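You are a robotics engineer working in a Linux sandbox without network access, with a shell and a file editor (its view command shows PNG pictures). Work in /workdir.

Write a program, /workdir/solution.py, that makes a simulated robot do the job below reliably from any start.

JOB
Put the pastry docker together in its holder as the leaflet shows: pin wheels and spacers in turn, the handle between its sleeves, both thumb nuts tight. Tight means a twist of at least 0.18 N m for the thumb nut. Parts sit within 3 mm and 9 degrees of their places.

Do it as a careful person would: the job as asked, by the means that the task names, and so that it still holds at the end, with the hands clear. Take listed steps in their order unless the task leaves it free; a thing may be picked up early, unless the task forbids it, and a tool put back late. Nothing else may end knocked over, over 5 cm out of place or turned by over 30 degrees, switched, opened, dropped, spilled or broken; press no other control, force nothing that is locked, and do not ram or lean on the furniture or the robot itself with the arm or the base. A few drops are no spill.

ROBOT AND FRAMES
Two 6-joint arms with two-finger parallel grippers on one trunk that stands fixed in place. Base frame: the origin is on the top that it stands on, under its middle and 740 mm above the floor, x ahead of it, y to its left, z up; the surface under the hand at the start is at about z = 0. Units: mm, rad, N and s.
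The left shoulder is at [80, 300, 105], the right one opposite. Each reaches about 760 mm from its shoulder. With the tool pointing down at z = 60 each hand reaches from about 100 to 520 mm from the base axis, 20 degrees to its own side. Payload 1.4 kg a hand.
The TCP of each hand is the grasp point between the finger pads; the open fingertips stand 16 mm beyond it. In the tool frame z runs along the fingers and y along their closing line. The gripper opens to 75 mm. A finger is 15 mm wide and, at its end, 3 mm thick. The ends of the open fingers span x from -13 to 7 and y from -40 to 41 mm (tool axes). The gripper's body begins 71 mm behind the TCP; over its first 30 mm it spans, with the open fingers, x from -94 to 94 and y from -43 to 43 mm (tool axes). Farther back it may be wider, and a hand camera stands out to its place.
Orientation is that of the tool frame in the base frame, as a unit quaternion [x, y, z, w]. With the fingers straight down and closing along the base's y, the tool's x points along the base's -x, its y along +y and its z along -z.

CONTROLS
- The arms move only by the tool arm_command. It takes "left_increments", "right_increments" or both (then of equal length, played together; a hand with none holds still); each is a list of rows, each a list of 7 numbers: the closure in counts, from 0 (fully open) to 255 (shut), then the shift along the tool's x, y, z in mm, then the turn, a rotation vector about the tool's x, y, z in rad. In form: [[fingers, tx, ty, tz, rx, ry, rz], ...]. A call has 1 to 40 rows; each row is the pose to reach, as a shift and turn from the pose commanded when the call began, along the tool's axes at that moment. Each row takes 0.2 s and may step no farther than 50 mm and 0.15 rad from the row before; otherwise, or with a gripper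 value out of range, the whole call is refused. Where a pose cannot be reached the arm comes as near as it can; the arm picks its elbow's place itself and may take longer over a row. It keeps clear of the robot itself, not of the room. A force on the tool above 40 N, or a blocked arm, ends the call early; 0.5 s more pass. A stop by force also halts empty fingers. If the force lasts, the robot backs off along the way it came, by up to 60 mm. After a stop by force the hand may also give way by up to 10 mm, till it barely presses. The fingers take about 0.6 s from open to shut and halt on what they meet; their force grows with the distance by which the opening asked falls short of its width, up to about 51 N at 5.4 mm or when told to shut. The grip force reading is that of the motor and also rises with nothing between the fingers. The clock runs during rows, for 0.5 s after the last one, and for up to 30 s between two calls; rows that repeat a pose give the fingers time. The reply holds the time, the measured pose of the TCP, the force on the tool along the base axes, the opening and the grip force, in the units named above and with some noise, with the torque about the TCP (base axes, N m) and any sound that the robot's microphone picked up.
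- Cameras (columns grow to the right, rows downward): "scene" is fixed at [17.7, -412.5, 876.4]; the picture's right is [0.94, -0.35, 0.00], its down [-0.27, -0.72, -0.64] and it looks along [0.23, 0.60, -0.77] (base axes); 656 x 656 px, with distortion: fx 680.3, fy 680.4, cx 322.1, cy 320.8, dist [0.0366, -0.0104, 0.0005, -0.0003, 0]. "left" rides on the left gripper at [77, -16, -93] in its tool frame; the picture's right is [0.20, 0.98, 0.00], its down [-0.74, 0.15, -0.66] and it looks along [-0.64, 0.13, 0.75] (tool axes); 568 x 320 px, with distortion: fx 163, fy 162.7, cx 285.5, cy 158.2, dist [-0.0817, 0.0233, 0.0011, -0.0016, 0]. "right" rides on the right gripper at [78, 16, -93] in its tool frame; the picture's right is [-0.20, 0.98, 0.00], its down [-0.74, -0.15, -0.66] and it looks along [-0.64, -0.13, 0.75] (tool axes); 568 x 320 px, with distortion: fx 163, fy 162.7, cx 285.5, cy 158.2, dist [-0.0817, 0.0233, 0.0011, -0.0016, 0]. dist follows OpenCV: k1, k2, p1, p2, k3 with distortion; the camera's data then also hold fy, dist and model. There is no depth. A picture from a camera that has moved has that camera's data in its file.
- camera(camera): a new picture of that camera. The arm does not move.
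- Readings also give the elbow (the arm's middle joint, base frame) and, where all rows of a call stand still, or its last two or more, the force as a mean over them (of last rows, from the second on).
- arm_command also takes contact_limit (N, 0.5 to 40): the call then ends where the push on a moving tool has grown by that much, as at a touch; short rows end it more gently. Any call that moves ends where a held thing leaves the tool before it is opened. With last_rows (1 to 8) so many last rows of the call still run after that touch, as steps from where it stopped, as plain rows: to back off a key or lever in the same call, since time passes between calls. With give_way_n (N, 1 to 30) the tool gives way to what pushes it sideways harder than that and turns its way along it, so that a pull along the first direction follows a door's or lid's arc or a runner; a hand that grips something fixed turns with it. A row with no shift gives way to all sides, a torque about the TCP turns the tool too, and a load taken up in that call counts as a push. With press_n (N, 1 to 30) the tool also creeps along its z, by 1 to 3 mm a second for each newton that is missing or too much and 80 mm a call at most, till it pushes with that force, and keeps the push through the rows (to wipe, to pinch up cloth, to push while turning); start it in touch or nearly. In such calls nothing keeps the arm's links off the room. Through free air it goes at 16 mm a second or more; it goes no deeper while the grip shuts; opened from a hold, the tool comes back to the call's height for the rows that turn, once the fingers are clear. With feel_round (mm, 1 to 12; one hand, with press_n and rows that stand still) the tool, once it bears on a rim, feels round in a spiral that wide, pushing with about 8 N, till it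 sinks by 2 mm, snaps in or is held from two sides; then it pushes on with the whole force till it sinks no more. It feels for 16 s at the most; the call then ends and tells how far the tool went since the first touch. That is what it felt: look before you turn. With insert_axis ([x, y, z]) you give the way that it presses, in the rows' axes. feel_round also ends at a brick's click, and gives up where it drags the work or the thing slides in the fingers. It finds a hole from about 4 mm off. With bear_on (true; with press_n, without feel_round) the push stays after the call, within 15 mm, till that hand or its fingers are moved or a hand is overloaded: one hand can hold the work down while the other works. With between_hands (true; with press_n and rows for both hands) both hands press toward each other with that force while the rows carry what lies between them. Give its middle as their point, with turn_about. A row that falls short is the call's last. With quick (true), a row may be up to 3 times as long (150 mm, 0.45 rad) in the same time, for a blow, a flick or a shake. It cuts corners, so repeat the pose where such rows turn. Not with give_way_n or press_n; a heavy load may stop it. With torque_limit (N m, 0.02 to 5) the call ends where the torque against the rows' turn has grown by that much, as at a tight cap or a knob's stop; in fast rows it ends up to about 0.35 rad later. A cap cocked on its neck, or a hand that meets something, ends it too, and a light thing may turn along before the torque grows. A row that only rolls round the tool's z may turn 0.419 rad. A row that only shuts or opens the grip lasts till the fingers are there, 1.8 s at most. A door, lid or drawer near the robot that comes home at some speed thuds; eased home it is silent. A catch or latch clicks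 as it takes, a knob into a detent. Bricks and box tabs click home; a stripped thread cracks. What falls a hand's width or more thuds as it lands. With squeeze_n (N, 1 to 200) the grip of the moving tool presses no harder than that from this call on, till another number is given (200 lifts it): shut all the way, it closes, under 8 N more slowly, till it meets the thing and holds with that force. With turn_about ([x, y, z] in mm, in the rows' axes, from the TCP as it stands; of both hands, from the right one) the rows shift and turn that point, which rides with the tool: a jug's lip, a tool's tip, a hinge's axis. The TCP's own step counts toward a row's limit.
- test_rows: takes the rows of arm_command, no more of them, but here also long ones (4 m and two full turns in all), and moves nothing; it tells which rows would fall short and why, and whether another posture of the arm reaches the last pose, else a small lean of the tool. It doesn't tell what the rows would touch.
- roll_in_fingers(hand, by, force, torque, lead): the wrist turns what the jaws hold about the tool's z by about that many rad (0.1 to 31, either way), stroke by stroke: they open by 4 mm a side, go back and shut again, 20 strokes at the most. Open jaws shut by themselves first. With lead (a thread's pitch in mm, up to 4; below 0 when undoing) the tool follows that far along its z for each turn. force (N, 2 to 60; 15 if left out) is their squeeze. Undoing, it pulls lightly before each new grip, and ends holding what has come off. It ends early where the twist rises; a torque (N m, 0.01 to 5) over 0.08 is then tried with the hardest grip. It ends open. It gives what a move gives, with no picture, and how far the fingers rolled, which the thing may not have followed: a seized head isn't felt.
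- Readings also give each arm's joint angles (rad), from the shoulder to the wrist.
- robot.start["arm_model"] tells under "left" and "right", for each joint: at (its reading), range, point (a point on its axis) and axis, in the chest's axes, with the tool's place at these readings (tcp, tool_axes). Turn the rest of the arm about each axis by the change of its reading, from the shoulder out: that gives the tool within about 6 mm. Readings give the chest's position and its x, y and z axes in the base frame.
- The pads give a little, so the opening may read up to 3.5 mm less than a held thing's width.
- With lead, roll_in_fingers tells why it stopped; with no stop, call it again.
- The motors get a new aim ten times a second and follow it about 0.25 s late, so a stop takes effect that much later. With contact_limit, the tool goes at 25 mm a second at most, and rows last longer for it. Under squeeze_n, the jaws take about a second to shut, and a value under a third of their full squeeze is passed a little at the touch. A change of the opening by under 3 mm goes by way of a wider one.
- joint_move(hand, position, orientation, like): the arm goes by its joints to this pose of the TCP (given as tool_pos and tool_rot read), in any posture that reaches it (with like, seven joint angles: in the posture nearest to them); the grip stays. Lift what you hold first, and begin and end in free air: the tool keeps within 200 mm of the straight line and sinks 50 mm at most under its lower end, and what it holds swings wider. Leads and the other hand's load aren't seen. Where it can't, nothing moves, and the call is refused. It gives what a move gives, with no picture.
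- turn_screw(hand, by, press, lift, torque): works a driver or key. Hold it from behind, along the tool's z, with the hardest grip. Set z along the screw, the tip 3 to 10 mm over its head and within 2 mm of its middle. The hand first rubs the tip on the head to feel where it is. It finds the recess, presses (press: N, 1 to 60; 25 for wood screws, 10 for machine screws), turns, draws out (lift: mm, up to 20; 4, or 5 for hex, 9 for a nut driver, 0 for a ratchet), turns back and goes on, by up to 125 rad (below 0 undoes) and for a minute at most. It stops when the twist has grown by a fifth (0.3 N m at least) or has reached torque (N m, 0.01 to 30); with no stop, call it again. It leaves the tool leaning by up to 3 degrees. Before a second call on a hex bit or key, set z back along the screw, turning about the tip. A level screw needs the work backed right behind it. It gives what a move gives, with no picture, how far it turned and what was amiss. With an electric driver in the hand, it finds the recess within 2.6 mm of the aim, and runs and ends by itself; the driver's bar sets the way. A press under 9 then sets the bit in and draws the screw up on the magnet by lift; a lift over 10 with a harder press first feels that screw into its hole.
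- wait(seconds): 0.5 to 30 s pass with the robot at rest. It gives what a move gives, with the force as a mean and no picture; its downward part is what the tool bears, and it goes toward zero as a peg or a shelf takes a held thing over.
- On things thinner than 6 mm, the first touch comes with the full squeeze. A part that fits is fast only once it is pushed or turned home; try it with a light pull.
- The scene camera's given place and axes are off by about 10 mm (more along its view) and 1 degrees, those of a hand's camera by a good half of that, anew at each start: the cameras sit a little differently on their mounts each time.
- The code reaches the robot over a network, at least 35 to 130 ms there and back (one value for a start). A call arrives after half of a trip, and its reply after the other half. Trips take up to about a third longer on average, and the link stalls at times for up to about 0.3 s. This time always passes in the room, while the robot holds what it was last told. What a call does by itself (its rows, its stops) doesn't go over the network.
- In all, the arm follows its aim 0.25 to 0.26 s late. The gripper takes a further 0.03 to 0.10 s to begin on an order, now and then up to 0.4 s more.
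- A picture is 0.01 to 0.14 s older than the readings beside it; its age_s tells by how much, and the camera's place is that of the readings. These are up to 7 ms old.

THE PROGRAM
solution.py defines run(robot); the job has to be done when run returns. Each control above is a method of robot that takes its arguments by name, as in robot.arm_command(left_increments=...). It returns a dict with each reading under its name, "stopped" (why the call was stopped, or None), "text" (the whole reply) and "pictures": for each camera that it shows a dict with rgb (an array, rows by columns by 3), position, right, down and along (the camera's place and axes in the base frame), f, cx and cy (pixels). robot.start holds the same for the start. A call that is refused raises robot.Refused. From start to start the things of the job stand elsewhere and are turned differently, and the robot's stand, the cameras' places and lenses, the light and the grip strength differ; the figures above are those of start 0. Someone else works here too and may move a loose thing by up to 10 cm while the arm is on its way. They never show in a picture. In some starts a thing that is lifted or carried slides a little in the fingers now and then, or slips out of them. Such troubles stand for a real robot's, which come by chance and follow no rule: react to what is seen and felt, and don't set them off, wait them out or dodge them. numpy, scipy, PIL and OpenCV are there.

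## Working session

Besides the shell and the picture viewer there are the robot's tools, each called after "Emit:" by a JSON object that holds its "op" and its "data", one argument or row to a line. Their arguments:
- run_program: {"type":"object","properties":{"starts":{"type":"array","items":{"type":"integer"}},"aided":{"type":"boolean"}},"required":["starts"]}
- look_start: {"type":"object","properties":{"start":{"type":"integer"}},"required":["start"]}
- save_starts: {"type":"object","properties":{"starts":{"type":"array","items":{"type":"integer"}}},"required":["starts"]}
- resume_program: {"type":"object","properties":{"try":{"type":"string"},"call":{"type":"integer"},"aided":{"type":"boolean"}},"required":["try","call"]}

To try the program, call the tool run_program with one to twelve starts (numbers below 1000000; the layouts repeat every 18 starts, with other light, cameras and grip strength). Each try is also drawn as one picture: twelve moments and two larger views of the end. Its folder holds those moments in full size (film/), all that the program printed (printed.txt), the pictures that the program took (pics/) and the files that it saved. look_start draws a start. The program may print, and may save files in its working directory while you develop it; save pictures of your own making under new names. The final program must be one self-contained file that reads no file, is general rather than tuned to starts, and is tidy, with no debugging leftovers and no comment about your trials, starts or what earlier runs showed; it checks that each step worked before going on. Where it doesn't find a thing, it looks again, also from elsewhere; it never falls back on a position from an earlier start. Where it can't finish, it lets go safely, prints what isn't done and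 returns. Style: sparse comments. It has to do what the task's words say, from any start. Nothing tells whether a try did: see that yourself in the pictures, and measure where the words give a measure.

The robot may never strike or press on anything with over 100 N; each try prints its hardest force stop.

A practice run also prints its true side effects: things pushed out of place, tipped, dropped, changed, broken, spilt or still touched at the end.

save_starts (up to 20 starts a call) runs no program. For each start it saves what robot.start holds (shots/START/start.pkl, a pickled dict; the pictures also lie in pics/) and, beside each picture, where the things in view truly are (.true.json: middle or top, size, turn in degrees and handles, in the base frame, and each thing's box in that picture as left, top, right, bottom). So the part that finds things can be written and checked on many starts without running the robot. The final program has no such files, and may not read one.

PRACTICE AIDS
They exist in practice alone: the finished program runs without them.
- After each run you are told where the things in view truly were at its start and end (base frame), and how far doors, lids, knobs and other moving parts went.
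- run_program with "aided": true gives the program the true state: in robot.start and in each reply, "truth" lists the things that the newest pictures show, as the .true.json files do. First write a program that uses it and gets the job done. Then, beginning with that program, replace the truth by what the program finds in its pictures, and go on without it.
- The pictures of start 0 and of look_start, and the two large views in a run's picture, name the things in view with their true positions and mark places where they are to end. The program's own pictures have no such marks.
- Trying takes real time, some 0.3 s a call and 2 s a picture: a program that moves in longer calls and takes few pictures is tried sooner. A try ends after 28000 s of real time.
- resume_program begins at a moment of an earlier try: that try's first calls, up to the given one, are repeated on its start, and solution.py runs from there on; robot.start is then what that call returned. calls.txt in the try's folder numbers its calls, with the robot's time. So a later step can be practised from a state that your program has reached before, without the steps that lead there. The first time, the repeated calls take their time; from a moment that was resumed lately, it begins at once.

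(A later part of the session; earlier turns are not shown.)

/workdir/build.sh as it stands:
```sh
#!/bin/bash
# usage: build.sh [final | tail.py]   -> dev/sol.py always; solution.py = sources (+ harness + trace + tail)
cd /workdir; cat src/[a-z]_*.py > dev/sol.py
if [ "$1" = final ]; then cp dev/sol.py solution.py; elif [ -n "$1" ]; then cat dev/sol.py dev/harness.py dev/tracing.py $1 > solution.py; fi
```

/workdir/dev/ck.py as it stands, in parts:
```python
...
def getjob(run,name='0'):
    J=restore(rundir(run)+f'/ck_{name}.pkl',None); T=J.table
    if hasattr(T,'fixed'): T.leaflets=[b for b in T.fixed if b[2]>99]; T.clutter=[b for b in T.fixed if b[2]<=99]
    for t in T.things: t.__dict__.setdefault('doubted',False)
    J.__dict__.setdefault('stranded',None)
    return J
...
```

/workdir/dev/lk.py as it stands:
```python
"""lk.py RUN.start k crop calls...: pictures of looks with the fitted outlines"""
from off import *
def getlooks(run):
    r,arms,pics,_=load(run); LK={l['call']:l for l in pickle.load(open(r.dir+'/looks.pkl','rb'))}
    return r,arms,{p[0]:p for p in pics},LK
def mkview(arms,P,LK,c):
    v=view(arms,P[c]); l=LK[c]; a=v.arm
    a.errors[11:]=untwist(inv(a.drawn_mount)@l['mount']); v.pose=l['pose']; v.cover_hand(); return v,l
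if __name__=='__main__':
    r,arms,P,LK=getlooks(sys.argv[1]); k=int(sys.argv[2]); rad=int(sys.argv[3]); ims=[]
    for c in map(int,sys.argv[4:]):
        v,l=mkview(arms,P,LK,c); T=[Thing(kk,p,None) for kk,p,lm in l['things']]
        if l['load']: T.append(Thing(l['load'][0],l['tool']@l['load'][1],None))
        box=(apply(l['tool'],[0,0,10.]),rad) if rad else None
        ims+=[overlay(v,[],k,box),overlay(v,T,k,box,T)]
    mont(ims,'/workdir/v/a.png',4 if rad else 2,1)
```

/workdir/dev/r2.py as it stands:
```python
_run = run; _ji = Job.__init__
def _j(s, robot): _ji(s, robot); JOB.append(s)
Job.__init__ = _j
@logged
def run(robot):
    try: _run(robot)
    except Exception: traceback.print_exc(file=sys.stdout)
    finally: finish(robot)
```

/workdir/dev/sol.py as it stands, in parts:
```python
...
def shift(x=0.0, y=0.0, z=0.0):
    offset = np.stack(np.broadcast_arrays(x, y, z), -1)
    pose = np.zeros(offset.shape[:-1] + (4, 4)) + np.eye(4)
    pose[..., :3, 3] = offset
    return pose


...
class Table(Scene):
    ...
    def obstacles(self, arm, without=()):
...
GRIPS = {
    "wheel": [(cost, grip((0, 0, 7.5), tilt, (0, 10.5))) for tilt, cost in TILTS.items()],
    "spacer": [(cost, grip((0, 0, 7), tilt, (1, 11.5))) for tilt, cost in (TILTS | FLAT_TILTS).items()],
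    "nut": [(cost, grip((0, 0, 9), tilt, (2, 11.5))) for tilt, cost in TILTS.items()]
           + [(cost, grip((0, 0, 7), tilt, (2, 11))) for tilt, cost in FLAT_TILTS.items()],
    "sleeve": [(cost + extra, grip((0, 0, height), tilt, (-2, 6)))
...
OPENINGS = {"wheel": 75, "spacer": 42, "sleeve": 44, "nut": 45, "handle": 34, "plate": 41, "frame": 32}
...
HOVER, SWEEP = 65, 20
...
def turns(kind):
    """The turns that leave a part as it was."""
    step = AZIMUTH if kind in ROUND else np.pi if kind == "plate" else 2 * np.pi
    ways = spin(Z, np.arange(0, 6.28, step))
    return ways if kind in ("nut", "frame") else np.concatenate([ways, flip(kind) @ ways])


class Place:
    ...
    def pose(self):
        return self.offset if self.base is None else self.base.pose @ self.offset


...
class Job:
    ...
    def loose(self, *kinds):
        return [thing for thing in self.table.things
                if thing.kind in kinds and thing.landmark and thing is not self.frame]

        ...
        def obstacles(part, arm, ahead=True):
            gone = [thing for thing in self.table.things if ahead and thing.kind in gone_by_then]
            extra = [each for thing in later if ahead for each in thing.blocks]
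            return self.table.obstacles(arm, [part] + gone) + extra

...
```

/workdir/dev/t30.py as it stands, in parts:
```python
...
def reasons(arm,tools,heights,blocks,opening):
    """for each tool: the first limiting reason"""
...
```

```bash
cd /workdir/dev; cat dry.py | head -60; timeout 500 python3 dry.py 34.42 2>&1 | tail -12
```

```text
"""Dry run of the job logic from a checkpoint with a kinematic fake robot and no vision."""
from ck import *
import random,os
os.chdir('/tmp'); open('trace.txt','w')
import sol
G=vars(sol); exec(open('/workdir/dev/harness.py').read(),G); 
class FakeBot:
    Refused=KeyError
    def __init__(s): s.log=[0]; s.t=0
    def setup(s,J): s.J=J; s.reply=dict(J.table.link.reply); s.reply['text']=''; s.slip=SLIP
    def wait(s,**k): s.log.append(0); return s.reply
    def test_rows(s,**k): s.log.append(0); return dict(text='every row is in reach')
    def arm_command(s,press_n=None,insert_axis=None,torque_limit=None,quick=False,squeeze_n=None,contact_limit=None,**k):
        s.log.append(0); (name,rows),=k.items(); side=name[:-11]; J=s.J; arm=[a for a in J.arms if a.side==side][0]; rows=np.array(rows); assert len(rows)<=40 and np.isfinite(rows).all()
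        T=twist(np.vstack([np.zeros(6),rows[:,1:]])); d=untwist(inv(T[:-1])@T[1:]); f=3 if quick else 1
        assert norm(d[:,:3],axis=1).max()<=50*f and norm(d[:,3:],axis=1).max()<=.15*f,('step',np.abs(d).max(0))
        r=s.reply=dict(s.reply); r['stopped']=None; r['time']+=.2*len(rows)+.6; place=J.places[min(J.done,15)]
        pose=arm.read_pose@T[-1]; tq=.07
        if torque_limit and place.turned>5.8: pose=arm.read_pose@T[len(T)//2]; r['stopped']='torque'
        elif squeeze_n is None and place.turned>5.8 and len(rows)<3: tq=.6
        if press_n and arm.load is not None:
            p=arm.tool(arm.chain.solve(pose))@arm.load.pose; z=min(apply(p,arm.load.shape.corners)[:,2]); floor=0
            if norm((p-place.pose)[:2,3])<15: floor=min(apply(place.pose,arm.load.shape.corners)[:,2])+((11 if norm((p-place.pose)[:2,3])>2.5 else 6) if place.screwed else 0)
            pose=pose@shift(*np.array(insert_axis)*min(z-floor,2.5*len(rows)))
        q=arm.chain.solve(pose); ja=np.zeros(7); ja[arm.chain.joints]=q*arm.chain.signs+Chain.REST; r[side+'_joint angles']=ja; r[side+'_wrist_torque']=[0,0,tq]
        w=75-rows[-1,0]/3.4
        if rows[-1,0]==255:
            if r[side+'_grip_width']>1 and getattr(s,side,0)!=255:
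                t=min([t for t in J.table.things if t.kind in WIDTHS],key=lambda t:norm(t.balls[:,:3]-arm.tool()[:3,3],axis=1).min()+.3*norm(t.middle-arm.tool()[:3,3])*(t.kind in ROUND)-(12 if t.kind==place.kind else 0)); w=WIDTHS[t.kind]
            else: w=r[side+'_grip_width']
            if arm.load is not None and not press_n and len(rows)>4 and w>1 and random.random()<s.slip: w=0; r['stopped']='left the tool'
        setattr(s,side,rows[-1,0]); r[side+'_grip_width']=w
        return r
class V: sightings={}; pose=None
def look(T,arm,doubt=False): T.link.robot.log+=[0,0]; arm.load is not None and setattr(arm.load,'support',1); return V()
def search(T,kind,near,views=(),least=0):
    import itertools; p=random.choice(list(itertools.islice(free_spots(kind,random.choice(RESTS[kind]) if FALL else RESTS[kind][0],near,T.obstacles(None)),10))); t=Thing(kind,p,None); T.note(t,t.pose); T.things.append(t); return True
Table.look=look; Table.refind=lambda T,t,v:True; Table.search=search
class E: support=.9
G['examine']=lambda *a:E
exec(open('/workdir/dev/tracing.py').read().replace("; checkpoint(J, str(J.done))",""),G)
SLIP=float(sys.argv[2]) if len(sys.argv)>2 else 0; FALL=len(sys.argv)>3; random.seed(1)
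run=sys.argv[1]; J=getjob(run,'0' if int(run.split('.')[0])>=25 else 'survey'); bot=FakeBot(); T=J.table; T.link.robot=bot
fresh=dict(clear_height=0,unseen=[],giver=None)
for k,v in fresh.items(): J.__dict__.setdefault(k,v)
for a in T.arms: a.failures=[]
J.lay_out(); bot.setup(J); G['JOB'].append(J); t=time.time()
J.prepare=J.make_room
try: J.work()
except Setback as e: print('STOP',e)
J.withdraw(); print(run,'done',J.done,G['now'](J),'%.0fs'%(time.time()-t)); print('\n'.join(l[:100] for l in G['OUT'] if 'SETBACK' in l))
34.42 done 16 [489 794s] 57s
```

```bash
cd /workdir; ./build.sh dev/r2.py; df -h /workdir | tail -1; du -sh runs
```

```text
/dev/vda        252G  4.8G   77G   6% /
1.5G	runs
```

Emit:
{"op": "run_program", "data": {
  "starts": [55,59,60,51,53,62,50,52,54,61,46,49]
}}

```text
start 55: the program ran to its end; ended at 1455 s after 940 calls; force stops 0; side effects: none; picture: runs/036_start55/film.png
truly, at the start (base frame, mm): docker frame middle [328.0, -9.0, 24.0], turned -161.0 degrees; pin wheel middle [170.0, 414.0, 7.0], turned 74.0 degrees; spacer ring middle [149.0, 240.0, 6.0], turned 79.0 degrees; pin wheel middle [116.0, 559.0, 7.0], turned 140.0 degrees; spacer ring middle [391.0, 267.0, 6.0], turned 27.0 degrees; pin wheel middle [219.0, 640.0, 7.0], turned 109.0 degrees; spacer ring middle [248.0, 437.0, 6.0], turned -106.0 degrees; pin wheel middle [209.0, 558.0, 7.0], turned -179.0 degrees; spacer ring middle [369.0, 475.0, 6.0], turned -102.0 degrees; pin wheel middle [346.0, 555.0, 7.0], turned 82.0 degrees; long sleeve middle [259.0, 163.0, 24.0], turned 127.0 degrees; long sleeve middle [436.0, 216.0, 24.0], turned -137.0 degrees; docker handle middle [119.0, 45.0, 12.0], turned -59.0 degrees; cheek plate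 middle [324.0, 399.0, 16.0], turned -77.0 degrees; thumb nut middle [289.0, 298.0, 7.0], turned 69.0 degrees; thumb nut middle [378.0, 208.0, 7.0], turned 64.0 degrees
truly, at the end (base frame, mm): docker frame middle [231.0, 320.0, 86.0], turned -91.0 degrees; pin wheel middle [232.0, 348.0, 139.0], turned 83.0 degrees; spacer ring middle [232.0, 348.0, 126.0], turned 90.0 degrees; pin wheel middle [232.0, 348.0, 113.0], turned 51.0 degrees; pin wheel middle [232.0, 348.0, 62.0], turned 75.0 degrees; pin wheel middle [231.0, 349.0, 36.0], turned 136.0 degrees; pin wheel middle [232.0, 348.0, 88.0], turned 78.0 degrees; long sleeve middle [230.0, 292.0, 124.0], turned 138.0 degrees; long sleeve middle [230.0, 293.0, 51.0], turned -82.0 degrees; docker handle middle [230.0, 233.0, 85.0], turned -91.0 degrees; cheek plate middle [231.0, 321.0, 151.0], turned -91.0 degrees; thumb nut middle [231.0, 292.0, 161.0], turned 5.0 degrees; thumb nut middle [231.0, 348.0, 161.0], turned 100.0 degrees; cube tin middle [191.0, -245.0, 28.0], turned -86.0 degrees; cube tin middle [291.0, -245.0, 28.0], turned -95.0 degrees; cocoa dough coil middle [326.0, -395.0, 22.0], turned -130.0 degrees
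done 16 [940 1455s] cpu 217 heard []
[377 646s] SETBACK there is no room at the spacer < pick<fetch<advance<mount<work<run<run<
[382 650s] SETBACK there is no room at the spacer < pick<fetch<advance<mount<work<run<run<
[389 664s] SETBACK there is no room at the spacer < pick<fetch<advance<mount<work<run<run<
[394 670s] SETBACK there is no room at the spacer < pick<fetch<advance<mount<work<run<run<

start 59: the program ran to its end; ended at 1287 s after 815 calls; force stops 0; side effects: none; picture: runs/036_start59/film.png
truly, at the start (base frame, mm): docker frame middle [413.0, 75.0, 24.0], turned -175.0 degrees; pin wheel middle [241.0, 498.0, 7.0], turned 87.0 degrees; spacer ring middle [82.0, 690.0, 6.0], turned 23.0 degrees; pin wheel middle [239.0, 595.0, 7.0], turned 108.0 degrees; spacer ring middle [383.0, 506.0, 6.0], turned -49.0 degrees; pin wheel middle [285.0, 726.0, 7.0], turned 173.0 degrees; spacer ring middle [151.0, 575.0, 6.0], turned 113.0 degrees; pin wheel middle [442.0, 609.0, 7.0], turned 152.0 degrees; spacer ring middle [248.0, 801.0, 6.0], turned 89.0 degrees; pin wheel middle [451.0, 471.0, 7.0], turned -163.0 degrees; long sleeve middle [407.0, 290.0, 24.0], turned 27.0 degrees; long sleeve middle [434.0, 192.0, 24.0], turned 102.0 degrees; docker handle middle [182.0, 191.0, 12.0], turned -74.0 degrees; cheek plate middle [399.0, 375.0, 16.0], turned -70.0 degrees; thumb nut middle [269.0, 172.0, 7.0], turned 77.0 degrees; cocoa dough coil middle [376.0, -345.0, 22.0], turned -130.0 degrees
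truly, at the end (base frame, mm): docker frame middle [281.0, 370.0, 86.0], turned -91.0 degrees; pin wheel middle [281.0, 398.0, 88.0], turned 76.0 degrees; pin wheel middle [281.0, 398.0, 139.0], turned 111.0 degrees; spacer ring middle [281.0, 398.0, 126.0], turned -54.0 degrees; pin wheel middle [282.0, 398.0, 113.0], turned 171.0 degrees; pin wheel middle [281.0, 398.0, 62.0], turned 156.0 degrees; spacer ring middle [281.0, 398.0, 100.0], turned 31.0 degrees; pin wheel middle [281.0, 398.0, 36.0], turned -169.0 degrees; long sleeve middle [280.0, 342.0, 51.0], turned 26.0 degrees; long sleeve middle [280.0, 342.0, 124.0], turned 108.0 degrees; docker handle middle [280.0, 283.0, 85.0], turned -91.0 degrees; cheek plate middle [281.0, 370.0, 151.0], turned -91.0 degrees; thumb nut middle [281.0, 398.0, 161.0], turned 69.0 degrees; thumb nut middle [281.0, 342.0, 161.0], turned 26.0 degrees; cube tin middle [241.0, -195.0, 28.0], turned -86.0 degrees; cube tin middle [341.0, -195.0, 28.0], turned -95.0 degrees
done 16 [815 1287s] cpu 202 heard [(183, ' thud')]
[104 203s] SETBACK there is no room at the handle < pick<make_room<prepare<work<run<run<ru
[510 803s] SETBACK the arm was held up: stopped in row 8 (left hand): the held thing left

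start 60: the program ran to its end; ended at 1210 s after 749 calls; force stops 0; side effects: none; picture: runs/036_start60/film.png
truly, at the start (base frame, mm): docker frame middle [442.0, -253.0, 24.0], turned 172.0 degrees; pin wheel middle [266.0, 187.0, 7.0], turned 110.0 degrees; pin wheel middle [139.0, 180.0, 7.0], turned 127.0 degrees; spacer ring middle [363.0, 355.0, 6.0], turned 23.0 degrees; pin wheel middle [266.0, 363.0, 7.0], turned 161.0 degrees; spacer ring middle [155.0, 437.0, 6.0], turned 40.0 degrees; pin wheel middle [436.0, 336.0, 7.0], turned 169.0 degrees; spacer ring middle [332.0, 171.0, 6.0], turned 22.0 degrees; pin wheel middle [362.0, 242.0, 7.0], turned 176.0 degrees; long sleeve middle [430.0, 9.0, 24.0], turned 98.0 degrees; long sleeve middle [371.0, 12.0, 24.0], turned 125.0 degrees; docker handle middle [290.0, -240.0, 12.0], turned -159.0 degrees; cheek plate middle [403.0, 150.0, 16.0], turned -96.0 degrees; thumb nut middle [380.0, -54.0, 7.0], turned 100.0 degrees; thumb nut middle [365.0, -127.0, 7.0], turned 125.0 degrees; drying board middle [441.0, -260.0, 10.0], turned -98.0 degrees
truly, at the end (base frame, mm): docker frame middle [281.0, 70.0, 86.0], turned -91.0 degrees; pin wheel middle [282.0, 98.0, 139.0], turned 111.0 degrees; pin wheel middle [282.0, 98.0, 113.0], turned 125.0 degrees; pin wheel middle [282.0, 97.0, 36.0], turned 97.0 degrees; pin wheel middle [282.0, 98.0, 88.0], turned 111.0 degrees; pin wheel middle [282.0, 97.0, 62.0], turned 171.0 degrees; long sleeve middle [280.0, 42.0, 124.0], turned 93.0 degrees; long sleeve middle [281.0, 42.0, 51.0], turned 126.0 degrees; docker handle middle [280.0, -17.0, 85.0], turned -91.0 degrees; cheek plate middle [281.0, 70.0, 151.0], turned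 -91.0 degrees; thumb nut middle [281.0, 42.0, 161.0], turned 72.0 degrees; thumb nut middle [281.0, 98.0, 161.0], turned 120.0 degrees; cube tin middle [241.0, -400.0, 28.0], turned -93.0 degrees; cube tin middle [241.0, -495.0, 28.0], turned -86.0 degrees; cube tin middle [341.0, -400.0, 28.0], turned -88.0 degrees; cube tin middle [341.0, -495.0, 28.0], turned -95.0 degrees
done 16 [749 1210s] cpu 182 heard []
[151 266s] SETBACK the spacer is gone from its place < pick<fetch<advance<mount<work<run<r

start 51: the program ran to its end; ended at 1285 s after 824 calls; force stops 0; side effects: none; picture: runs/036_start51/film.png
truly, at the start (base frame, mm): docker frame middle [419.0, -164.0, 24.0], turned 180.0 degrees; pin wheel middle [205.0, 229.0, 7.0], turned 94.0 degrees; spacer ring middle [348.0, 251.0, 6.0], turned 99.0 degrees; pin wheel middle [266.0, 336.0, 7.0], turned 102.0 degrees; spacer ring middle [338.0, 154.0, 6.0], turned -81.0 degrees; spacer ring middle [434.0, 330.0, 6.0], turned 38.0 degrees; pin wheel middle [419.0, 454.0, 7.0], turned 152.0 degrees; pin wheel middle [350.0, 314.0, 7.0], turned 180.0 degrees; long sleeve middle [443.0, 91.0, 24.0], turned 78.0 degrees; long sleeve middle [436.0, 14.0, 24.0], turned 66.0 degrees; docker handle middle [266.0, -43.0, 12.0], turned -75.0 degrees; cheek plate middle [446.0, 211.0, 16.0], turned -122.0 degrees; thumb nut middle [352.0, 82.0, 7.0], turned -46.0 degrees; thumb nut middle [255.0, 68.0, 7.0], turned 53.0 degrees; cube tin middle [341.0, -300.0, 28.0], turned -88.0 degrees; cube tin middle [341.0, -395.0, 28.0], turned -95.0 degrees
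truly, at the end (base frame, mm): docker frame middle [281.0, 170.0, 86.0], turned -91.0 degrees; pin wheel middle [282.0, 198.0, 139.0], turned -37.0 degrees; pin wheel middle [282.0, 198.0, 62.0], turned 51.0 degrees; spacer ring middle [281.0, 198.0, 100.0], turned -125.0 degrees; pin wheel middle [281.0, 198.0, 113.0], turned 140.0 degrees; pin wheel middle [282.0, 198.0, 36.0], turned 96.0 degrees; spacer ring middle [281.0, 198.0, 126.0], turned -52.0 degrees; pin wheel middle [282.0, 198.0, 88.0], turned 168.0 degrees; long sleeve middle [280.0, 143.0, 51.0], turned 93.0 degrees; long sleeve middle [281.0, 142.0, 124.0], turned 64.0 degrees; docker handle middle [279.0, 83.0, 85.0], turned -91.0 degrees; cheek plate middle [281.0, 170.0, 151.0], turned 89.0 degrees; thumb nut middle [281.0, 142.0, 161.0], turned 10.0 degrees; thumb nut middle [281.0, 198.0, 161.0], turned 122.0 degrees; cube tin middle [241.0, -300.0, 28.0], turned -93.0 degrees; cube tin middle [241.0, -395.0, 28.0], turned -86.0 degrees
done 16 [824 1285s] cpu 206 heard [(441, ' thud')]
[390 624s] SETBACK there is no room at the wheel < pick<fetch<advance<mount<work<run<run<r
[395 632s] SETBACK there is no room at the wheel < pick<fetch<advance<mount<work<run<run<r

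start 53: the program ran to its end; ended at 1346 s after 890 calls; force stops 0; side effects: none; picture: runs/036_start53/film.png
truly, at the start (base frame, mm): docker frame middle [449.0, -53.0, 24.0], turned 177.0 degrees; pin wheel middle [186.0, 286.0, 7.0], turned 61.0 degrees; spacer ring middle [421.0, 479.0, 6.0], turned 147.0 degrees; pin wheel middle [156.0, 432.0, 7.0], turned 128.0 degrees; spacer ring middle [95.0, 560.0, 6.0], turned -15.0 degrees; pin wheel middle [221.0, 533.0, 7.0], turned 79.0 degrees; spacer ring middle [546.0, 519.0, 6.0], turned -111.0 degrees; pin wheel middle [350.0, 549.0, 7.0], turned -108.0 degrees; spacer ring middle [340.0, 443.0, 6.0], turned 75.0 degrees; pin wheel middle [248.0, 422.0, 7.0], turned -163.0 degrees; long sleeve middle [330.0, 240.0, 24.0], turned 114.0 degrees; long sleeve middle [350.0, 63.0, 24.0], turned 164.0 degrees; docker handle middle [168.0, 128.0, 12.0], turned -137.0 degrees; cheek plate middle [417.0, 270.0, 16.0], turned -60.0 degrees; thumb nut middle [293.0, 143.0, 7.0], turned 112.0 degrees; thumb nut middle [412.0, 154.0, 7.0], turned -128.0 degrees
truly, at the end (base frame, mm): docker frame middle [281.0, 270.0, 86.0], turned -91.0 degrees; pin wheel middle [281.0, 298.0, 139.0], turned 70.0 degrees; spacer ring middle [281.0, 298.0, 75.0], turned 145.0 degrees; pin wheel middle [281.0, 298.0, 113.0], turned 55.0 degrees; spacer ring middle [281.0, 299.0, 49.0], turned -80.0 degrees; pin wheel middle [282.0, 298.0, 36.0], turned 22.0 degrees; spacer ring middle [281.0, 298.0, 100.0], turned -115.0 degrees; pin wheel middle [281.0, 298.0, 62.0], turned -120.0 degrees; spacer ring middle [281.0, 298.0, 126.0], turned 74.0 degrees; pin wheel middle [281.0, 298.0, 88.0],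 turned -160.0 degrees; long sleeve middle [281.0, 242.0, 124.0], turned 114.0 degrees; long sleeve middle [280.0, 243.0, 51.0], turned 165.0 degrees; docker handle middle [279.0, 183.0, 85.0], turned -91.0 degrees; cheek plate middle [281.0, 270.0, 151.0], turned -92.0 degrees; thumb nut middle [281.0, 298.0, 161.0], turned -180.0 degrees; thumb nut middle [281.0, 242.0, 161.0], turned -89.0 degrees
done 16 [890 1346s] cpu 173 heard [(442, ' thud')]

start 62: the program ran to its end; ended at 1273 s after 825 calls; force stops 0; side effects: none; picture: runs/036_start62/film.png
truly, at the start (base frame, mm): docker frame middle [421.0, -321.0, 24.0], turned 165.0 degrees; pin wheel middle [147.0, 41.0, 7.0], turned 62.0 degrees; spacer ring middle [194.0, -68.0, 6.0], turned 98.0 degrees; pin wheel middle [250.0, 107.0, 7.0], turned 136.0 degrees; spacer ring middle [356.0, 77.0, 6.0], turned -2.0 degrees; pin wheel middle [156.0, 285.0, 7.0], turned 147.0 degrees; spacer ring middle [484.0, 338.0, 6.0], turned 14.0 degrees; pin wheel middle [246.0, 201.0, 7.0], turned 167.0 degrees; spacer ring middle [105.0, 180.0, 6.0], turned 120.0 degrees; pin wheel middle [386.0, 190.0, 7.0], turned -170.0 degrees; long sleeve middle [409.0, -47.0, 24.0], turned 120.0 degrees; long sleeve middle [422.0, -159.0, 24.0], turned 118.0 degrees; docker handle middle [144.0, -143.0, 12.0], turned -164.0 degrees; cheek plate middle [346.0, -36.0, 16.0], turned -90.0 degrees; thumb nut middle [261.0, -129.0, 7.0], turned 73.0 degrees; thumb nut middle [310.0, -236.0, 7.0], turned 76.0 degrees
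truly, at the end (base frame, mm): docker frame middle [281.0, -30.0, 86.0], turned -91.0 degrees; pin wheel middle [281.0, -2.0, 113.0], turned 61.0 degrees; pin wheel middle [281.0, -2.0, 36.0], turned 146.0 degrees; pin wheel middle [281.0, -2.0, 139.0], turned -156.0 degrees; pin wheel middle [281.0, -2.0, 88.0], turned 176.0 degrees; pin wheel middle [282.0, -2.0, 62.0], turned -174.0 degrees; long sleeve middle [281.0, -58.0, 124.0], turned 123.0 degrees; long sleeve middle [280.0, -58.0, 51.0], turned 135.0 degrees; docker handle middle [280.0, -117.0, 85.0], turned -91.0 degrees; cheek plate middle [281.0, -30.0, 151.0], turned -92.0 degrees; thumb nut middle [281.0, -58.0, 161.0], turned 93.0 degrees; thumb nut middle [281.0, -2.0, 161.0], turned 77.0 degrees; cube tin middle [241.0, -500.0, 28.0], turned -93.0 degrees; cube tin middle [341.0, -500.0, 28.0], turned -88.0 degrees; cube tin middle [241.0, -595.0, 28.0], turned -86.0 degrees; cube tin middle [341.0, -595.0, 28.0], turned -95.0 degrees
done 16 [825 1273s] cpu 194 heard []
[295 471s] SETBACK the spacer was missed < pick<fetch<advance<mount<work<run<run<run<<modu
[300 476s] SETBACK the spacer is gone from its place < pick<fetch<advance<mount<work<run<r
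[358 564s] SETBACK there is no room at the spacer < pick<fetch<advance<mount<work<run<run<
[401 620s] SETBACK the hand was held up: stopped in row 4 (left hand): the held thing left

start 50: the program ran to its end; ended at 1182 s after 808 calls; force stops 0; side effects: none; picture: runs/036_start50/film.png
truly, at the start (base frame, mm): docker frame middle [377.0, -295.0, 24.0], turned -180.0 degrees; pin wheel middle [184.0, 182.0, 7.0], turned 97.0 degrees; spacer ring middle [590.0, 279.0, 6.0], turned 171.0 degrees; pin wheel middle [266.0, 250.0, 7.0], turned 116.0 degrees; spacer ring middle [215.0, 78.0, 6.0], turned 134.0 degrees; pin wheel middle [157.0, 343.0, 7.0], turned 115.0 degrees; spacer ring middle [378.0, 450.0, 6.0], turned 54.0 degrees; pin wheel middle [296.0, 344.0, 7.0], turned -158.0 degrees; spacer ring middle [542.0, 330.0, 6.0], turned 129.0 degrees; pin wheel middle [412.0, 229.0, 7.0], turned -152.0 degrees; long sleeve middle [440.0, -10.0, 24.0], turned 90.0 degrees; long sleeve middle [435.0, -163.0, 24.0], turned -156.0 degrees; docker handle middle [273.0, -131.0, 12.0], turned -51.0 degrees; cheek plate middle [371.0, 51.0, 16.0], turned -91.0 degrees; thumb nut middle [381.0, -106.0, 7.0], turned 5.0 degrees; thumb nut middle [449.0, -77.0, 7.0], turned 73.0 degrees
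truly, at the end (base frame, mm): docker frame middle [281.0, 20.0, 86.0], turned -91.0 degrees; pin wheel middle [282.0, 49.0, 36.0], turned 97.0 degrees; spacer ring middle [282.0, 48.0, 100.0], turned 123.0 degrees; pin wheel middle [282.0, 48.0, 62.0], turned 112.0 degrees; pin wheel middle [282.0, 48.0, 139.0], turned 144.0 degrees; spacer ring middle [282.0, 48.0, 126.0], turned -17.0 degrees; pin wheel middle [282.0, 48.0, 113.0], turned 141.0 degrees; pin wheel middle [282.0, 48.0, 88.0], turned -159.0 degrees; long sleeve middle [281.0, -8.0, 51.0], turned 88.0 degrees; long sleeve middle [281.0, -8.0, 124.0], turned -161.0 degrees; docker handle middle [279.0, -67.0, 85.0], turned -91.0 degrees; cheek plate middle [281.0, 20.0, 151.0], turned -91.0 degrees; thumb nut middle [281.0, 48.0, 161.0], turned 51.0 degrees; cube tin middle [241.0, -450.0, 28.0], turned -93.0 degrees; cube tin middle [241.0, -545.0, 28.0], turned -86.0 degrees; cube tin middle [341.0, -452.0, 28.0], turned -88.0 degrees
done 16 [808 1182s] cpu 149 heard []

start 52: the program ran to its end; ended at 762 s after 459 calls; force stops 0; side effects: none; picture: runs/036_start52/film.png
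truly, at the start (base frame, mm): docker frame middle [371.0, -255.0, 24.0], turned 151.0 degrees; pin wheel middle [180.0, 102.0, 7.0], turned 100.0 degrees; spacer ring middle [452.0, 334.0, 6.0], turned 8.0 degrees; pin wheel middle [251.0, 206.0, 7.0], turned 133.0 degrees; spacer ring middle [292.0, 361.0, 6.0], turned 34.0 degrees; pin wheel middle [212.0, 397.0, 7.0], turned 122.0 degrees; spacer ring middle [430.0, 157.0, 6.0], turned 39.0 degrees; pin wheel middle [365.0, 378.0, 7.0], turned -170.0 degrees; spacer ring middle [78.0, 73.0, 6.0], turned 156.0 degrees; pin wheel middle [371.0, 243.0, 7.0], turned -148.0 degrees; long sleeve middle [444.0, -16.0, 24.0], turned 84.0 degrees; long sleeve middle [472.0, 27.0, 24.0], turned 103.0 degrees; docker handle middle [234.0, -116.0, 12.0], turned -67.0 degrees; cheek plate middle [352.0, 69.0, 16.0], turned -61.0 degrees; thumb nut middle [335.0, -20.0, 7.0], turned 83.0 degrees; thumb nut middle [325.0, -106.0, 7.0], turned 149.0 degrees
truly, at the end (base frame, mm): docker frame middle [281.0, 70.0, 86.0], turned -90.0 degrees; pin wheel middle [180.0, 102.0, 7.0], turned 100.0 degrees; pin wheel middle [280.0, 98.0, 36.0], turned 123.0 degrees; pin wheel middle [280.0, 98.0, 114.0], turned 24.0 degrees; pin wheel middle [280.0, 98.0, 62.0], turned 126.0 degrees; spacer ring middle [78.0, 73.0, 6.0], turned 156.0 degrees; pin wheel middle [281.0, 98.0, 88.0], turned -146.0 degrees; long sleeve middle [444.0, -16.0, 24.0], turned 84.0 degrees; long sleeve middle [472.0, 27.0, 24.0], turned 103.0 degrees; docker handle middle [234.0, -116.0, 12.0], turned -67.0 degrees; cheek plate middle [352.0, 69.0, 16.0], turned -61.0 degrees; thumb nut middle [169.0, -5.0, 7.0], turned 77.0 degrees; thumb nut middle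 [325.0, -106.0, 7.0], turned 149.0 degrees; cube tin middle [241.0, -400.0, 28.0], turned -93.0 degrees; cube tin middle [341.0, -400.0, 28.0], turned -88.0 degrees; cube tin middle [241.0, -495.0, 28.0], turned -86.0 degrees
Stopped: the spacer is gone from its place.
Not fitted: spacer, wheel, sleeve, handle, sleeve, plate, nut, nut
done 8 [459 762s] cpu 155 heard []
[418 682s] SETBACK the spacer is gone from its place < pick<fetch<advance<mount<work<run<r
[429 703s] SETBACK the spacer is gone from its place < pick<fetch<advance<mount<work<run<r
[440 724s] SETBACK the spacer is gone from its place < pick<fetch<advance<mount<work<run<r
[451 745s] SETBACK the spacer is gone from its place < pick<fetch<advance<mount<work<run<r

start 54: the program ran to its end; ended at 1503 s after 1048 calls; force stops 0; side effects: none; picture: runs/036_start54/film.png
truly, at the start (base frame, mm): docker frame middle [436.0, -133.0, 24.0], turned -166.0 degrees; pin wheel middle [204.0, 301.0, 7.0], turned 81.0 degrees; spacer ring middle [158.0, 79.0, 6.0], turned 11.0 degrees; pin wheel middle [190.0, 418.0, 7.0], turned 96.0 degrees; spacer ring middle [430.0, 74.0, 6.0], turned 5.0 degrees; pin wheel middle [195.0, 501.0, 7.0], turned 175.0 degrees; spacer ring middle [202.0, 221.0, 6.0], turned 117.0 degrees; pin wheel middle [373.0, 453.0, 7.0], turned 157.0 degrees; spacer ring middle [374.0, 379.0, 6.0], turned -115.0 degrees; pin wheel middle [299.0, 344.0, 7.0], turned -176.0 degrees; long sleeve middle [383.0, 162.0, 24.0], turned -84.0 degrees; long sleeve middle [357.0, 104.0, 24.0], turned 107.0 degrees; docker handle middle [163.0, -10.0, 12.0], turned 14.0 degrees; cheek plate middle [366.0, 251.0, 16.0], turned -86.0 degrees; thumb nut middle [440.0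, 170.0, 7.0], turned 52.0 degrees; thumb nut middle [295.0, 47.0, 7.0], turned 59.0 degrees
truly, at the end (base frame, mm): docker frame middle [281.0, 170.0, 86.0], turned -91.0 degrees; pin wheel middle [282.0, 198.0, 113.0], turned 24.0 degrees; pin wheel middle [282.0, 197.0, 139.0], turned -9.0 degrees; pin wheel middle [281.0, 198.0, 88.0], turned 99.0 degrees; spacer ring middle [282.0, 198.0, 126.0], turned 123.0 degrees; pin wheel middle [281.0, 198.0, 62.0], turned 93.0 degrees; pin wheel middle [282.0, 198.0, 36.0], turned -170.0 degrees; long sleeve middle [280.0, 142.0, 124.0], turned -87.0 degrees; long sleeve middle [281.0, 143.0, 51.0], turned 95.0 degrees; docker handle middle [279.0, 83.0, 85.0], turned -91.0 degrees; cheek plate middle [281.0, 170.0, 151.0], turned -91.0 degrees; thumb nut middle [282.0, 198.0, 161.0], turned 19.0 degrees; thumb nut middle [280.0, 142.0, 161.0], turned -10.0 degrees; cube tin middle [241.0, -300.0, 28.0], turned -93.0 degrees; cube tin middle [241.0, -395.0, 28.0], turned -86.0 degrees; cube tin middle [341.0, -300.0, 28.0], turned -88.0 degrees
done 16 [1048 1503s] cpu 181 heard [(192, ' thud')]
[599 859s] SETBACK the plate would not go on < insert<fit_part<advance<mount<work<run<run<
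[705 984s] SETBACK the plate would not go on < insert<fit_part<advance<mount<work<run<run<

start 61: the program ran to its end; ended at 1209 s after 660 calls; force stops 0; side effects: none; picture: runs/036_start61/film.png
truly, at the start (base frame, mm): docker frame middle [398.0, -231.0, 24.0], turned 179.0 degrees; pin wheel middle [192.0, 205.0, 7.0], turned 94.0 degrees; spacer ring middle [127.0, 113.0, 6.0], turned -111.0 degrees; pin wheel middle [248.0, 292.0, 7.0], turned 117.0 degrees; spacer ring middle [462.0, 49.0, 6.0], turned -83.0 degrees; pin wheel middle [294.0, 439.0, 7.0], turned 131.0 degrees; spacer ring middle [505.0, 362.0, 6.0], turned -132.0 degrees; pin wheel middle [417.0, 342.0, 7.0], turned 146.0 degrees; spacer ring middle [613.0, 338.0, 6.0], turned 158.0 degrees; pin wheel middle [290.0, 203.0, 7.0], turned -179.0 degrees; long sleeve middle [404.0, 67.0, 24.0], turned -48.0 degrees; long sleeve middle [465.0, -55.0, 24.0], turned 94.0 degrees; docker handle middle [168.0, -160.0, 12.0], turned -126.0 degrees; cheek plate middle [379.0, 154.0, 16.0], turned -75.0 degrees; thumb nut middle [426.0, 4.0, 7.0], turned 90.0 degrees; thumb nut middle [338.0, -61.0, 7.0], turned -77.0 degrees
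truly, at the end (base frame, mm): docker frame middle [281.0, 70.0, 86.0], turned -90.0 degrees; pin wheel middle [281.0, 99.0, 36.0], turned 98.0 degrees; pin wheel middle [248.0, 292.0, 7.0], turned 117.0 degrees; spacer ring middle [281.0, 99.0, 49.0], turned -86.0 degrees; pin wheel middle [281.0, 98.0, 88.0], turned 53.0 degrees; pin wheel middle [281.0, 99.0, 114.0], turned 143.0 degrees; spacer ring middle [661.0, 316.0, 6.0], turned 162.0 degrees; pin wheel middle [282.0, 99.0, 62.0], turned -173.0 degrees; long sleeve middle [404.0, 67.0, 24.0], turned -48.0 degrees; long sleeve middle [465.0, -55.0, 24.0], turned 94.0 degrees; docker handle middle [168.0, -160.0, 12.0], turned -126.0 degrees; cheek plate middle [379.0, 154.0, 16.0], turned -75.0 degrees; thumb nut middle [426.0, 4.0, 7.0], turned 90.0 degrees; thumb nut middle [338.0, -61.0, 7.0], turned -77.0 degrees; cube tin middle [241.0, -400.0, 28.0], turned -93.0 degrees; cube tin middle [341.0, -400.0, 28.0], turned -88.0 degrees
Stopped: no way was found to take the spacer.
Not fitted: spacer, wheel, sleeve, handle, sleeve, plate, nut, nut
done 8 [660 1209s] cpu 205 heard []
[530 945s] SETBACK no way was found to take the spacer < fetch<advance<mount<work<run<run<
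[573 1034s] SETBACK no way was found to take the spacer < fetch<advance<mount<work<run<run
[629 1145s] SETBACK no way was found to take the spacer < fetch<advance<mount<work<run<run
[657 1200s] SETBACK no way was found to take the spacer < fetch<advance<mount<work<run<run

start 46: the program ran to its end; ended at 1232 s after 812 calls; force stops 0; side effects: none; picture: runs/036_start46/film.png
truly, at the start (base frame, mm): docker frame middle [458.0, -445.0, 24.0], turned 168.0 degrees; pin wheel middle [250.0, 6.0, 7.0], turned 86.0 degrees; spacer ring middle [500.0, -210.0, 6.0], turned 171.0 degrees; spacer ring middle [197.0, -122.0, 6.0], turned 49.0 degrees; pin wheel middle [300.0, 229.0, 7.0], turned 146.0 degrees; spacer ring middle [419.0, 225.0, 6.0], turned 68.0 degrees; pin wheel middle [474.0, 82.0, 7.0], turned 167.0 degrees; spacer ring middle [462.0, 0.0, 6.0], turned -108.0 degrees; pin wheel middle [386.0, 50.0, 7.0], turned -178.0 degrees; long sleeve middle [296.0, -241.0, 24.0], turned 93.0 degrees; long sleeve middle [428.0, -267.0, 24.0], turned 71.0 degrees; docker handle middle [209.0, -391.0, 12.0], turned -151.0 degrees; cheek plate middle [417.0, -83.0, 16.0], turned -125.0 degrees; thumb nut middle [306.0, -295.0, 7.0], turned -59.0 degrees; thumb nut middle [429.0, -218.0, 7.0], turned 101.0 degrees; drying board middle [456.0, -452.0, 10.0], turned -102.0 degrees
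truly, at the end (base frame, mm): docker frame middle [281.0, -130.0, 86.0], turned -91.0 degrees; pin wheel middle [282.0, -102.0, 113.0], turned 83.0 degrees; pin wheel middle [282.0, -102.0, 62.0], turned 98.0 degrees; spacer ring middle [282.0, -102.0, 126.0], turned 56.0 degrees; pin wheel middle [281.0, -102.0, 36.0], turned 142.0 degrees; pin wheel middle [282.0, -102.0, 139.0], turned 168.0 degrees; pin wheel middle [282.0, -102.0, 88.0], turned -172.0 degrees; long sleeve middle [281.0, -158.0, 124.0], turned 86.0 degrees; long sleeve middle [280.0, -158.0, 51.0], turned 46.0 degrees; docker handle middle [280.0, -217.0, 85.0], turned -91.0 degrees; cheek plate middle [281.0, -129.0, 151.0], turned -91.0 degrees; thumb nut middle [281.0, -158.0, 161.0], turned 10.0 degrees; thumb nut middle [281.0, -102.0, 161.0], turned 65.0 degrees; cube tin middle [241.0, -600.0, 28.0], turned -93.0 degrees; cube tin middle [341.0, -600.0, 28.0], turned -88.0 degrees; cube tin middle [241.0, -695.0, 28.0], turned -86.0 degrees
done 16 [812 1232s] cpu 176 heard []
[112 181s] SETBACK the nut was missed < pick<make_room<prepare<work<run<run<run<<module><_
[652 989s] SETBACK the nut is gone from its place < pick<fetch<advance<mount<work<run<run<

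start 49: the program ran to its end; ended at 1182 s after 789 calls; force stops 0; side effects: none; picture: runs/036_start49/film.png
truly, at the start (base frame, mm): docker frame middle [445.0, -336.0, 24.0], turned 173.0 degrees; pin wheel middle [174.0, 58.0, 7.0], turned 55.0 degrees; spacer ring middle [389.0, -58.0, 6.0], turned 23.0 degrees; pin wheel middle [161.0, 222.0, 7.0], turned 128.0 degrees; spacer ring middle [433.0, -186.0, 6.0], turned -130.0 degrees; pin wheel middle [261.0, 168.0, 7.0], turned 127.0 degrees; spacer ring middle [212.0, -77.0, 6.0], turned 167.0 degrees; pin wheel middle [441.0, 227.0, 7.0], turned 136.0 degrees; spacer ring middle [451.0, 300.0, 6.0], turned -160.0 degrees; pin wheel middle [350.0, 156.0, 7.0], turned -158.0 degrees; long sleeve middle [438.0, 4.0, 24.0], turned 93.0 degrees; long sleeve middle [487.0, -93.0, 24.0], turned 95.0 degrees; docker handle middle [282.0, -271.0, 12.0], turned -102.0 degrees; cheek plate middle [367.0, 44.0, 16.0], turned -106.0 degrees; thumb nut middle [275.0, -163.0, 7.0], turned 98.0 degrees; thumb nut middle [379.0, -216.0, 7.0], turned 19.0 degrees
truly, at the end (base frame, mm): docker frame middle [281.0, -30.0, 86.0], turned -91.0 degrees; pin wheel middle [282.0, -2.0, 62.0], turned 51.0 degrees; pin wheel middle [282.0, -2.0, 139.0], turned -102.0 degrees; pin wheel middle [282.0, -2.0, 88.0], turned 126.0 degrees; pin wheel middle [282.0, -2.0, 113.0], turned 99.0 degrees; pin wheel middle [282.0, -2.0, 36.0], turned -156.0 degrees; long sleeve middle [281.0, -59.0, 51.0], turned 82.0 degrees; long sleeve middle [281.0, -58.0, 124.0], turned 78.0 degrees; docker handle middle [280.0, -117.0, 85.0], turned -91.0 degrees; cheek plate middle [281.0, -30.0, 151.0], turned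 -91.0 degrees; thumb nut middle [281.0, -58.0, 161.0], turned 123.0 degrees; thumb nut middle [282.0, -2.0, 161.0], turned 9.0 degrees; cube tin middle [241.0, -500.0, 28.0], turned -93.0 degrees; cube tin middle [341.0, -500.0, 28.0], turned -88.0 degrees; cube tin middle [241.0, -595.0, 28.0], turned -86.0 degrees; cube tin middle [341.0, -595.0, 28.0], turned -95.0 degrees
done 16 [789 1182s] cpu 158 heard []
[275 431s] SETBACK the spacer was missed < pick<fetch<advance<mount<work<run<run<run<<modu
[280 436s] SETBACK the spacer is gone from its place < pick<fetch<advance<mount<work<run<r
```

```bash
cd /workdir/runs; sed -n '/step 8/,+22p' 036_start52/trace.txt | cut -c1-150; echo; sed -n '/step 8/,+32p' 036_start61/trace.txt | cut -c1-150; grep -n "spacer" 036_start61/trace.txt | head -20 | cut -c1-120
```

```text
[305 467s] === step 8 spacer
[305 467s] pick spacer [75.6 74.   6. ] left tilt 24
[308 474s]   look l[-80, -19, 38, -36, -23, -52] fix [ 1.2  0.5 -1. ] n4 
[308 474s]   refind spacer False 0.17 [0. 0. 0.]
[308 474s] SETBACK the spacer is gone from its place < pick<fetch<advance<mount<work<run<run<run<<module><_run_code<_run_modu
[309 476s] SEARCH spacer [75.8 74.2  6. ]
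[312 480s]   look l[-70, -15, 20, -20, 0, 0] fix [ 0.  -0.2  0. ] n10  frame [-0.2  0.2  0. ] [-0.1 -0.1 -0.1]
[315 486s]   look l[-45, -7, 9, -22, -25, 90] fix [0.1 0.2 0.4] n8  frame [-0.1  0.8  0. ] [ 0.1 -0.   0.9]
[315 486s] FOUND True spacer [76.3 74.   6. ] [ 0. -0.  1.] 0.58
[315 486s] pick spacer [76.3 74.   6. ] left tilt 24
[319 495s]   look l[-80, -19, 38, -36, -23, -54] fix [ 1.1  0.8 -0.9] n4 
[319 495s]   refind spacer False 0.24 [0. 0. 0.]
[319 495s] SETBACK the spacer is gone from its place < pick<fetch<advance<mount<work<run<run<run<<module><_run_code<_run_modu
[320 496s] SEARCH spacer [76.3 74.3  6. ]
[323 500s]   look l[-71, -15, 19, -19, 0, 0] fix [-0.2 -0.   0.2] n9  frame [-0.1  0.   0. ] [-0.1 -0.1 -0.1]
[326 506s]   look l[-45, -7, 9, -22, -25, 90] fix [0.5 0.2 0.5] n8  frame [-0.2  0.7  0. ] [ 0.1 -0.   0.5]
[326 506s] FOUND True spacer [76.3 74.   6. ] [0. 0. 1.] 0.62
[326 506s] pick spacer [76.3 74.   6. ] left tilt 24
[330 516s]   look l[-80, -18, 38, -36, -23, -53] fix [ 1.   0.5 -0.8] n5 
[330 516s]   refind spacer False 0.18 [0. 0. 0.]
[330 516s] SETBACK the spacer is gone from its place < pick<fetch<advance<mount<work<run<run<run<<module><_run_code<_run_modu
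[331 517s] SEARCH spacer [76.1 74.3  6. ]
[334 521s]   look l[-70, -15, 19, -19, 0, 0] fix [-0.1 -0.1  0. ] n9  frame [-0.3 -0.1 -0. ] [-0.3 -0.1  0. ]

[277 441s] === step 8 spacer
[277 441s] pick spacer [608.9 347.1   6. ] left tilt 32
[280 450s]   look l[5, 45, -35, -43, -3, -5] fix [1.1 0.9 0.5] n1 
[280 450s]   refind spacer True 0.86 [-0.  0. -0.]
[287 457s] SETBACK the spacer was missed < pick<fetch<advance<mount<work<run<run<run<<module><_run_code<_run_modu
[289 460s] pick spacer [608.9 347.2   6. ] left tilt 32
[292 462s]   look l[5, 45, -35, -43, -3, -4] fix [0.4 0.1 0.3] n1 
[292 462s]   refind spacer False 0.00 [0. 0. 0.]
[292 462s] SETBACK the spacer is gone from its place < pick<fetch<advance<mount<work<run<run<run<<module><_run_code<_run_modu
[293 463s] SEARCH spacer [608.9 347.2   6. ]
[296 469s]   look l[-5, 0, 4, -29, 0, 44] fix [-0.   0.3 -0.4] n2 
[299 473s]   look l[25, 3, 4, -21, -20, 90] fix [ 0.7 -0.1 -1.3] n5  frame [ 0.5 -0.3  0.1] [0.  0.1 0.6]
[299 473s] FOUND True spacer [660.2 326.    6. ] [0. 0. 1.] 0.56
[299 473s] unblock spacer
[299 473s] SETBACK no way was found to take the spacer < fetch<advance<mount<work<run<run<run<<module><_run_code<_run_module_as
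[300 476s] SEARCH spacer [276.1 101.7 119.1]
[303 480s]   look l[-10, -14, 12, -23, -30, 80] fix [-0.2  0.4  0. ] n8  frame [-0.4 -0.2 -0. ] [ 0.2 -0.1  1.4]
[307 490s]   look l[-68, 2, 1, -23, 25, -90] fix [-0.9  0.7 -0.3] n11  frame [-0. -0. -0.] [ 0.4  0.1 -0.1]
[311 500s]   look l[-45, -7, 9, -22, -25, 90] fix [0.2 0.6 0.9] n7  frame [-0.4  0.8  0. ] [ 0.  -0.   0.4]
[314 504s]   look l[-14, 3, 4, -27, -21, 95] fix [-0.1  0.2  0.4] n8  frame [-0.2 -0.3  0. ] [ 0.1 -0.2  0.1]
[318 514s]   look l[-45, 7, -1, -27, 20, -95] fix [-0.1  0.5  0.6] n8 
[321 519s]   look l[-35, -19, 28, -14, 0, 0] fix [-0.3 -0.1 -0.1] n7  frame [0.1 0.1 0. ] [-0.   0.  -0.2]
[324 523s]   look l[-70, -15, 19, -19, 0, 0] fix [-0.3  0.2  0.2] n6  frame [-0.4  0.3  0. ] [-0.1 -0.2  0.2]
[327 527s]   look l[-25, 2, 4, -22, 25, -90] fix [-0.3  0.7 -0.6] n4 
[327 527s] FOUND True spacer [658.5 326.1   6. ] [ 0. -0.  1.] 0.75
[327 527s] unblock spacer
[327 527s] SETBACK no way was found to take the spacer < fetch<advance<mount<work<run<run<run<<module><_run_code<_run_module_as
[328 530s] SEARCH spacer [277.1 103.  118.9]
[332 538s]   look l[-10, -14, 13, -24, -30, 80] fix [0.6 0.7 0.1] n8  frame [-0.3 -0.1 -0.1] [ 0.1 -0.1  1. ]
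[336 548s]   look l[-68, 2, 0, -22, 25, -90] fix [ 0.   0.3 -0.1] n11  frame [ 0.   0.3 -0. ] [ 0.  -0.  -0.8]
[340 558s]   look l[-45, -7, 9, -22, -25, 90] fix [0.6 0.5 1.1] n7  frame [-0.5  0.6  0. ] [ 0.1 -0.1  0.8]
[343 562s]   look l[-15, 3, 3, -26, -20, 95] fix [0.  0.1 0.1] n8  frame [-0.4 -0.4 -0. ] [ 0.2 -0.1  0.6]
[347 573s]   look l[-45, 7, -1, -26, 20, -95] fix [-0.1  0.5  0.6] n8 
26:[128 216s] === step 2 spacer
27:[128 216s] pick spacer [459.1  55.2   6. ] left tilt 24
29:[133 230s]   refind spacer True 0.91 [-0.1  0.  -0. ]
31:[145 244s]   look l[-44, -6, 4, -24, 4, 13] fix [ 0.5 -0.8  0.2] n13 load spacer 0.55 d[-1.1  0.   0.7] [ 0.  1. -0.]
35:[154 258s]   enter spacer
37:[157 261s]   confirm spacer 0.85
50:[179 296s] === step 4 spacer
51:[179 296s] pick spacer [499.4 370.2   6. ] left tilt 24
53:[182 303s]   refind spacer True 0.89 [-0.1 -0.  -0. ]
55:[193 317s]   look l[-44, -7, 5, -24, 4, 13] fix [0.2 0.1 0.1] n11 load spacer 0.37 d[ 0.1  0.6 -0.7] [-0.  1. -0.] w2
59:[201 330s]   enter spacer
61:[204 333s]   confirm spacer 0.80
74:[227 370s] === step 6 spacer
75:[227 370s] pick spacer [122.6 116.2   6. ] left tilt 24
77:[230 376s]   refind spacer True 0.53 [ 0. -0. -0.]
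79:[240 389s]   look l[-40, -6, 5, -24, -9, -18] fix [0.2 0.5 0.3] n9 load spacer 0.55 d[-1.6 -0.   0.5] [ 1.  1. -0.] w
83:[249 402s]   enter spacer
85:[252 405s]   confirm spacer 0.81
98:[277 441s] === step 8 spacer
99:[277 441s] pick spacer [608.9 347.1   6. ] left tilt 32
```

```bash
cd /workdir/dev; python3 lk.py 36.52 2 0 308 ; cp ../v/a.png ../v/b.png; python3 lk.py 36.61 2 0 292 299; cat > t49.py <<'E'
from t30 import *
J=getjob(sys.argv[1],sys.argv[2]); T=J.table; place=J.places[J.done]
print([np.round(b,2).tolist() for b in T.leaflets+T.clutter])
part=J.loose(place.kind)[0]; part.pose=shift(*eval(sys.argv[3]))
costs,grips=map(np.array,zip(*GRIPS[part.kind]))
for arm in T.arms:
    R=reasons(arm,part.pose@turns(part.kind)@grips[:,None],[HOVER,30,0],T.obstacles(arm,[part]),OPENINGS[part.kind])
    print(arm.side,len(R))
    for r in R[:6]: print('   gap %.0f own %.0f m %.2f'%r[1:4],*r[4:])
E
python3 t49.py 36.61 8 "(659,326,0)"
```

```text
[[663.5, 81.25, 300.0, 0.0, 150.0, 211.75, 0.0, 0.25], [237.5, -403.75, 62.0, 0.0, 32.5, 38.75, 0.0, 0.0], [223.75, -702.5, 62.0, 0.0, 17.5, 11.25, 1.57, 0.0], [217.5, -605.0, 62.0, 0.0, 32.5, 7.5, 1.57, 0.0], [250.0, -468.75, 62.0, 0.0, 18.75, 22.5, 1.57, 0.0], [262.5, -657.5, 62.0, 0.0, 15.0, 22.5, 1.57, 0.0], [272.5, -703.75, 62.0, 0.0, 16.25, 17.5, 1.57, 0.0], [371.87, -589.38, 62.0, 0.0, 46.11, 129.07, 0.11, 0.0], [341.25, -398.75, 62.0, 0.0, 26.25, 23.75, 1.57, 0.0], [548.75, -637.5, 62.0, 0.0, 82.5, 53.75, 1.57, 0.0], [620.0, -553.75, 62.0, 0.0, 21.25, 57.5, 1.57, 0.0], [627.5, -615.0, 62.0, 0.0, 7.5, 7.5, 1.57, 0.0]]
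left 5
   gap -14 own 60 m 0.81 [664.0, 81.0, 300.0, 0.0] [  2.  51. -28. -64.  -2.  -2.] 40.0
   gap -16 own 60 m 0.43 [664.0, 81.0, 300.0, 0.0] [  6.  57. -41. -52. -23. -30.] 40.0
   gap -16 own 60 m 0.73 [664.0, 81.0, 300.0, 0.0] [  4.  53. -31. -61. -13. -16.] 40.0
   gap -31 own 60 m 0.77 [664.0, 81.0, 300.0, 0.0] [ -0.  52. -30. -63.   9.  11.] 40.0
   gap -50 own 60 m 0.57 [664.0, 81.0, 300.0, 0.0] [ -2.  55. -37. -55.  19.  25.] 40.0
right 0
```

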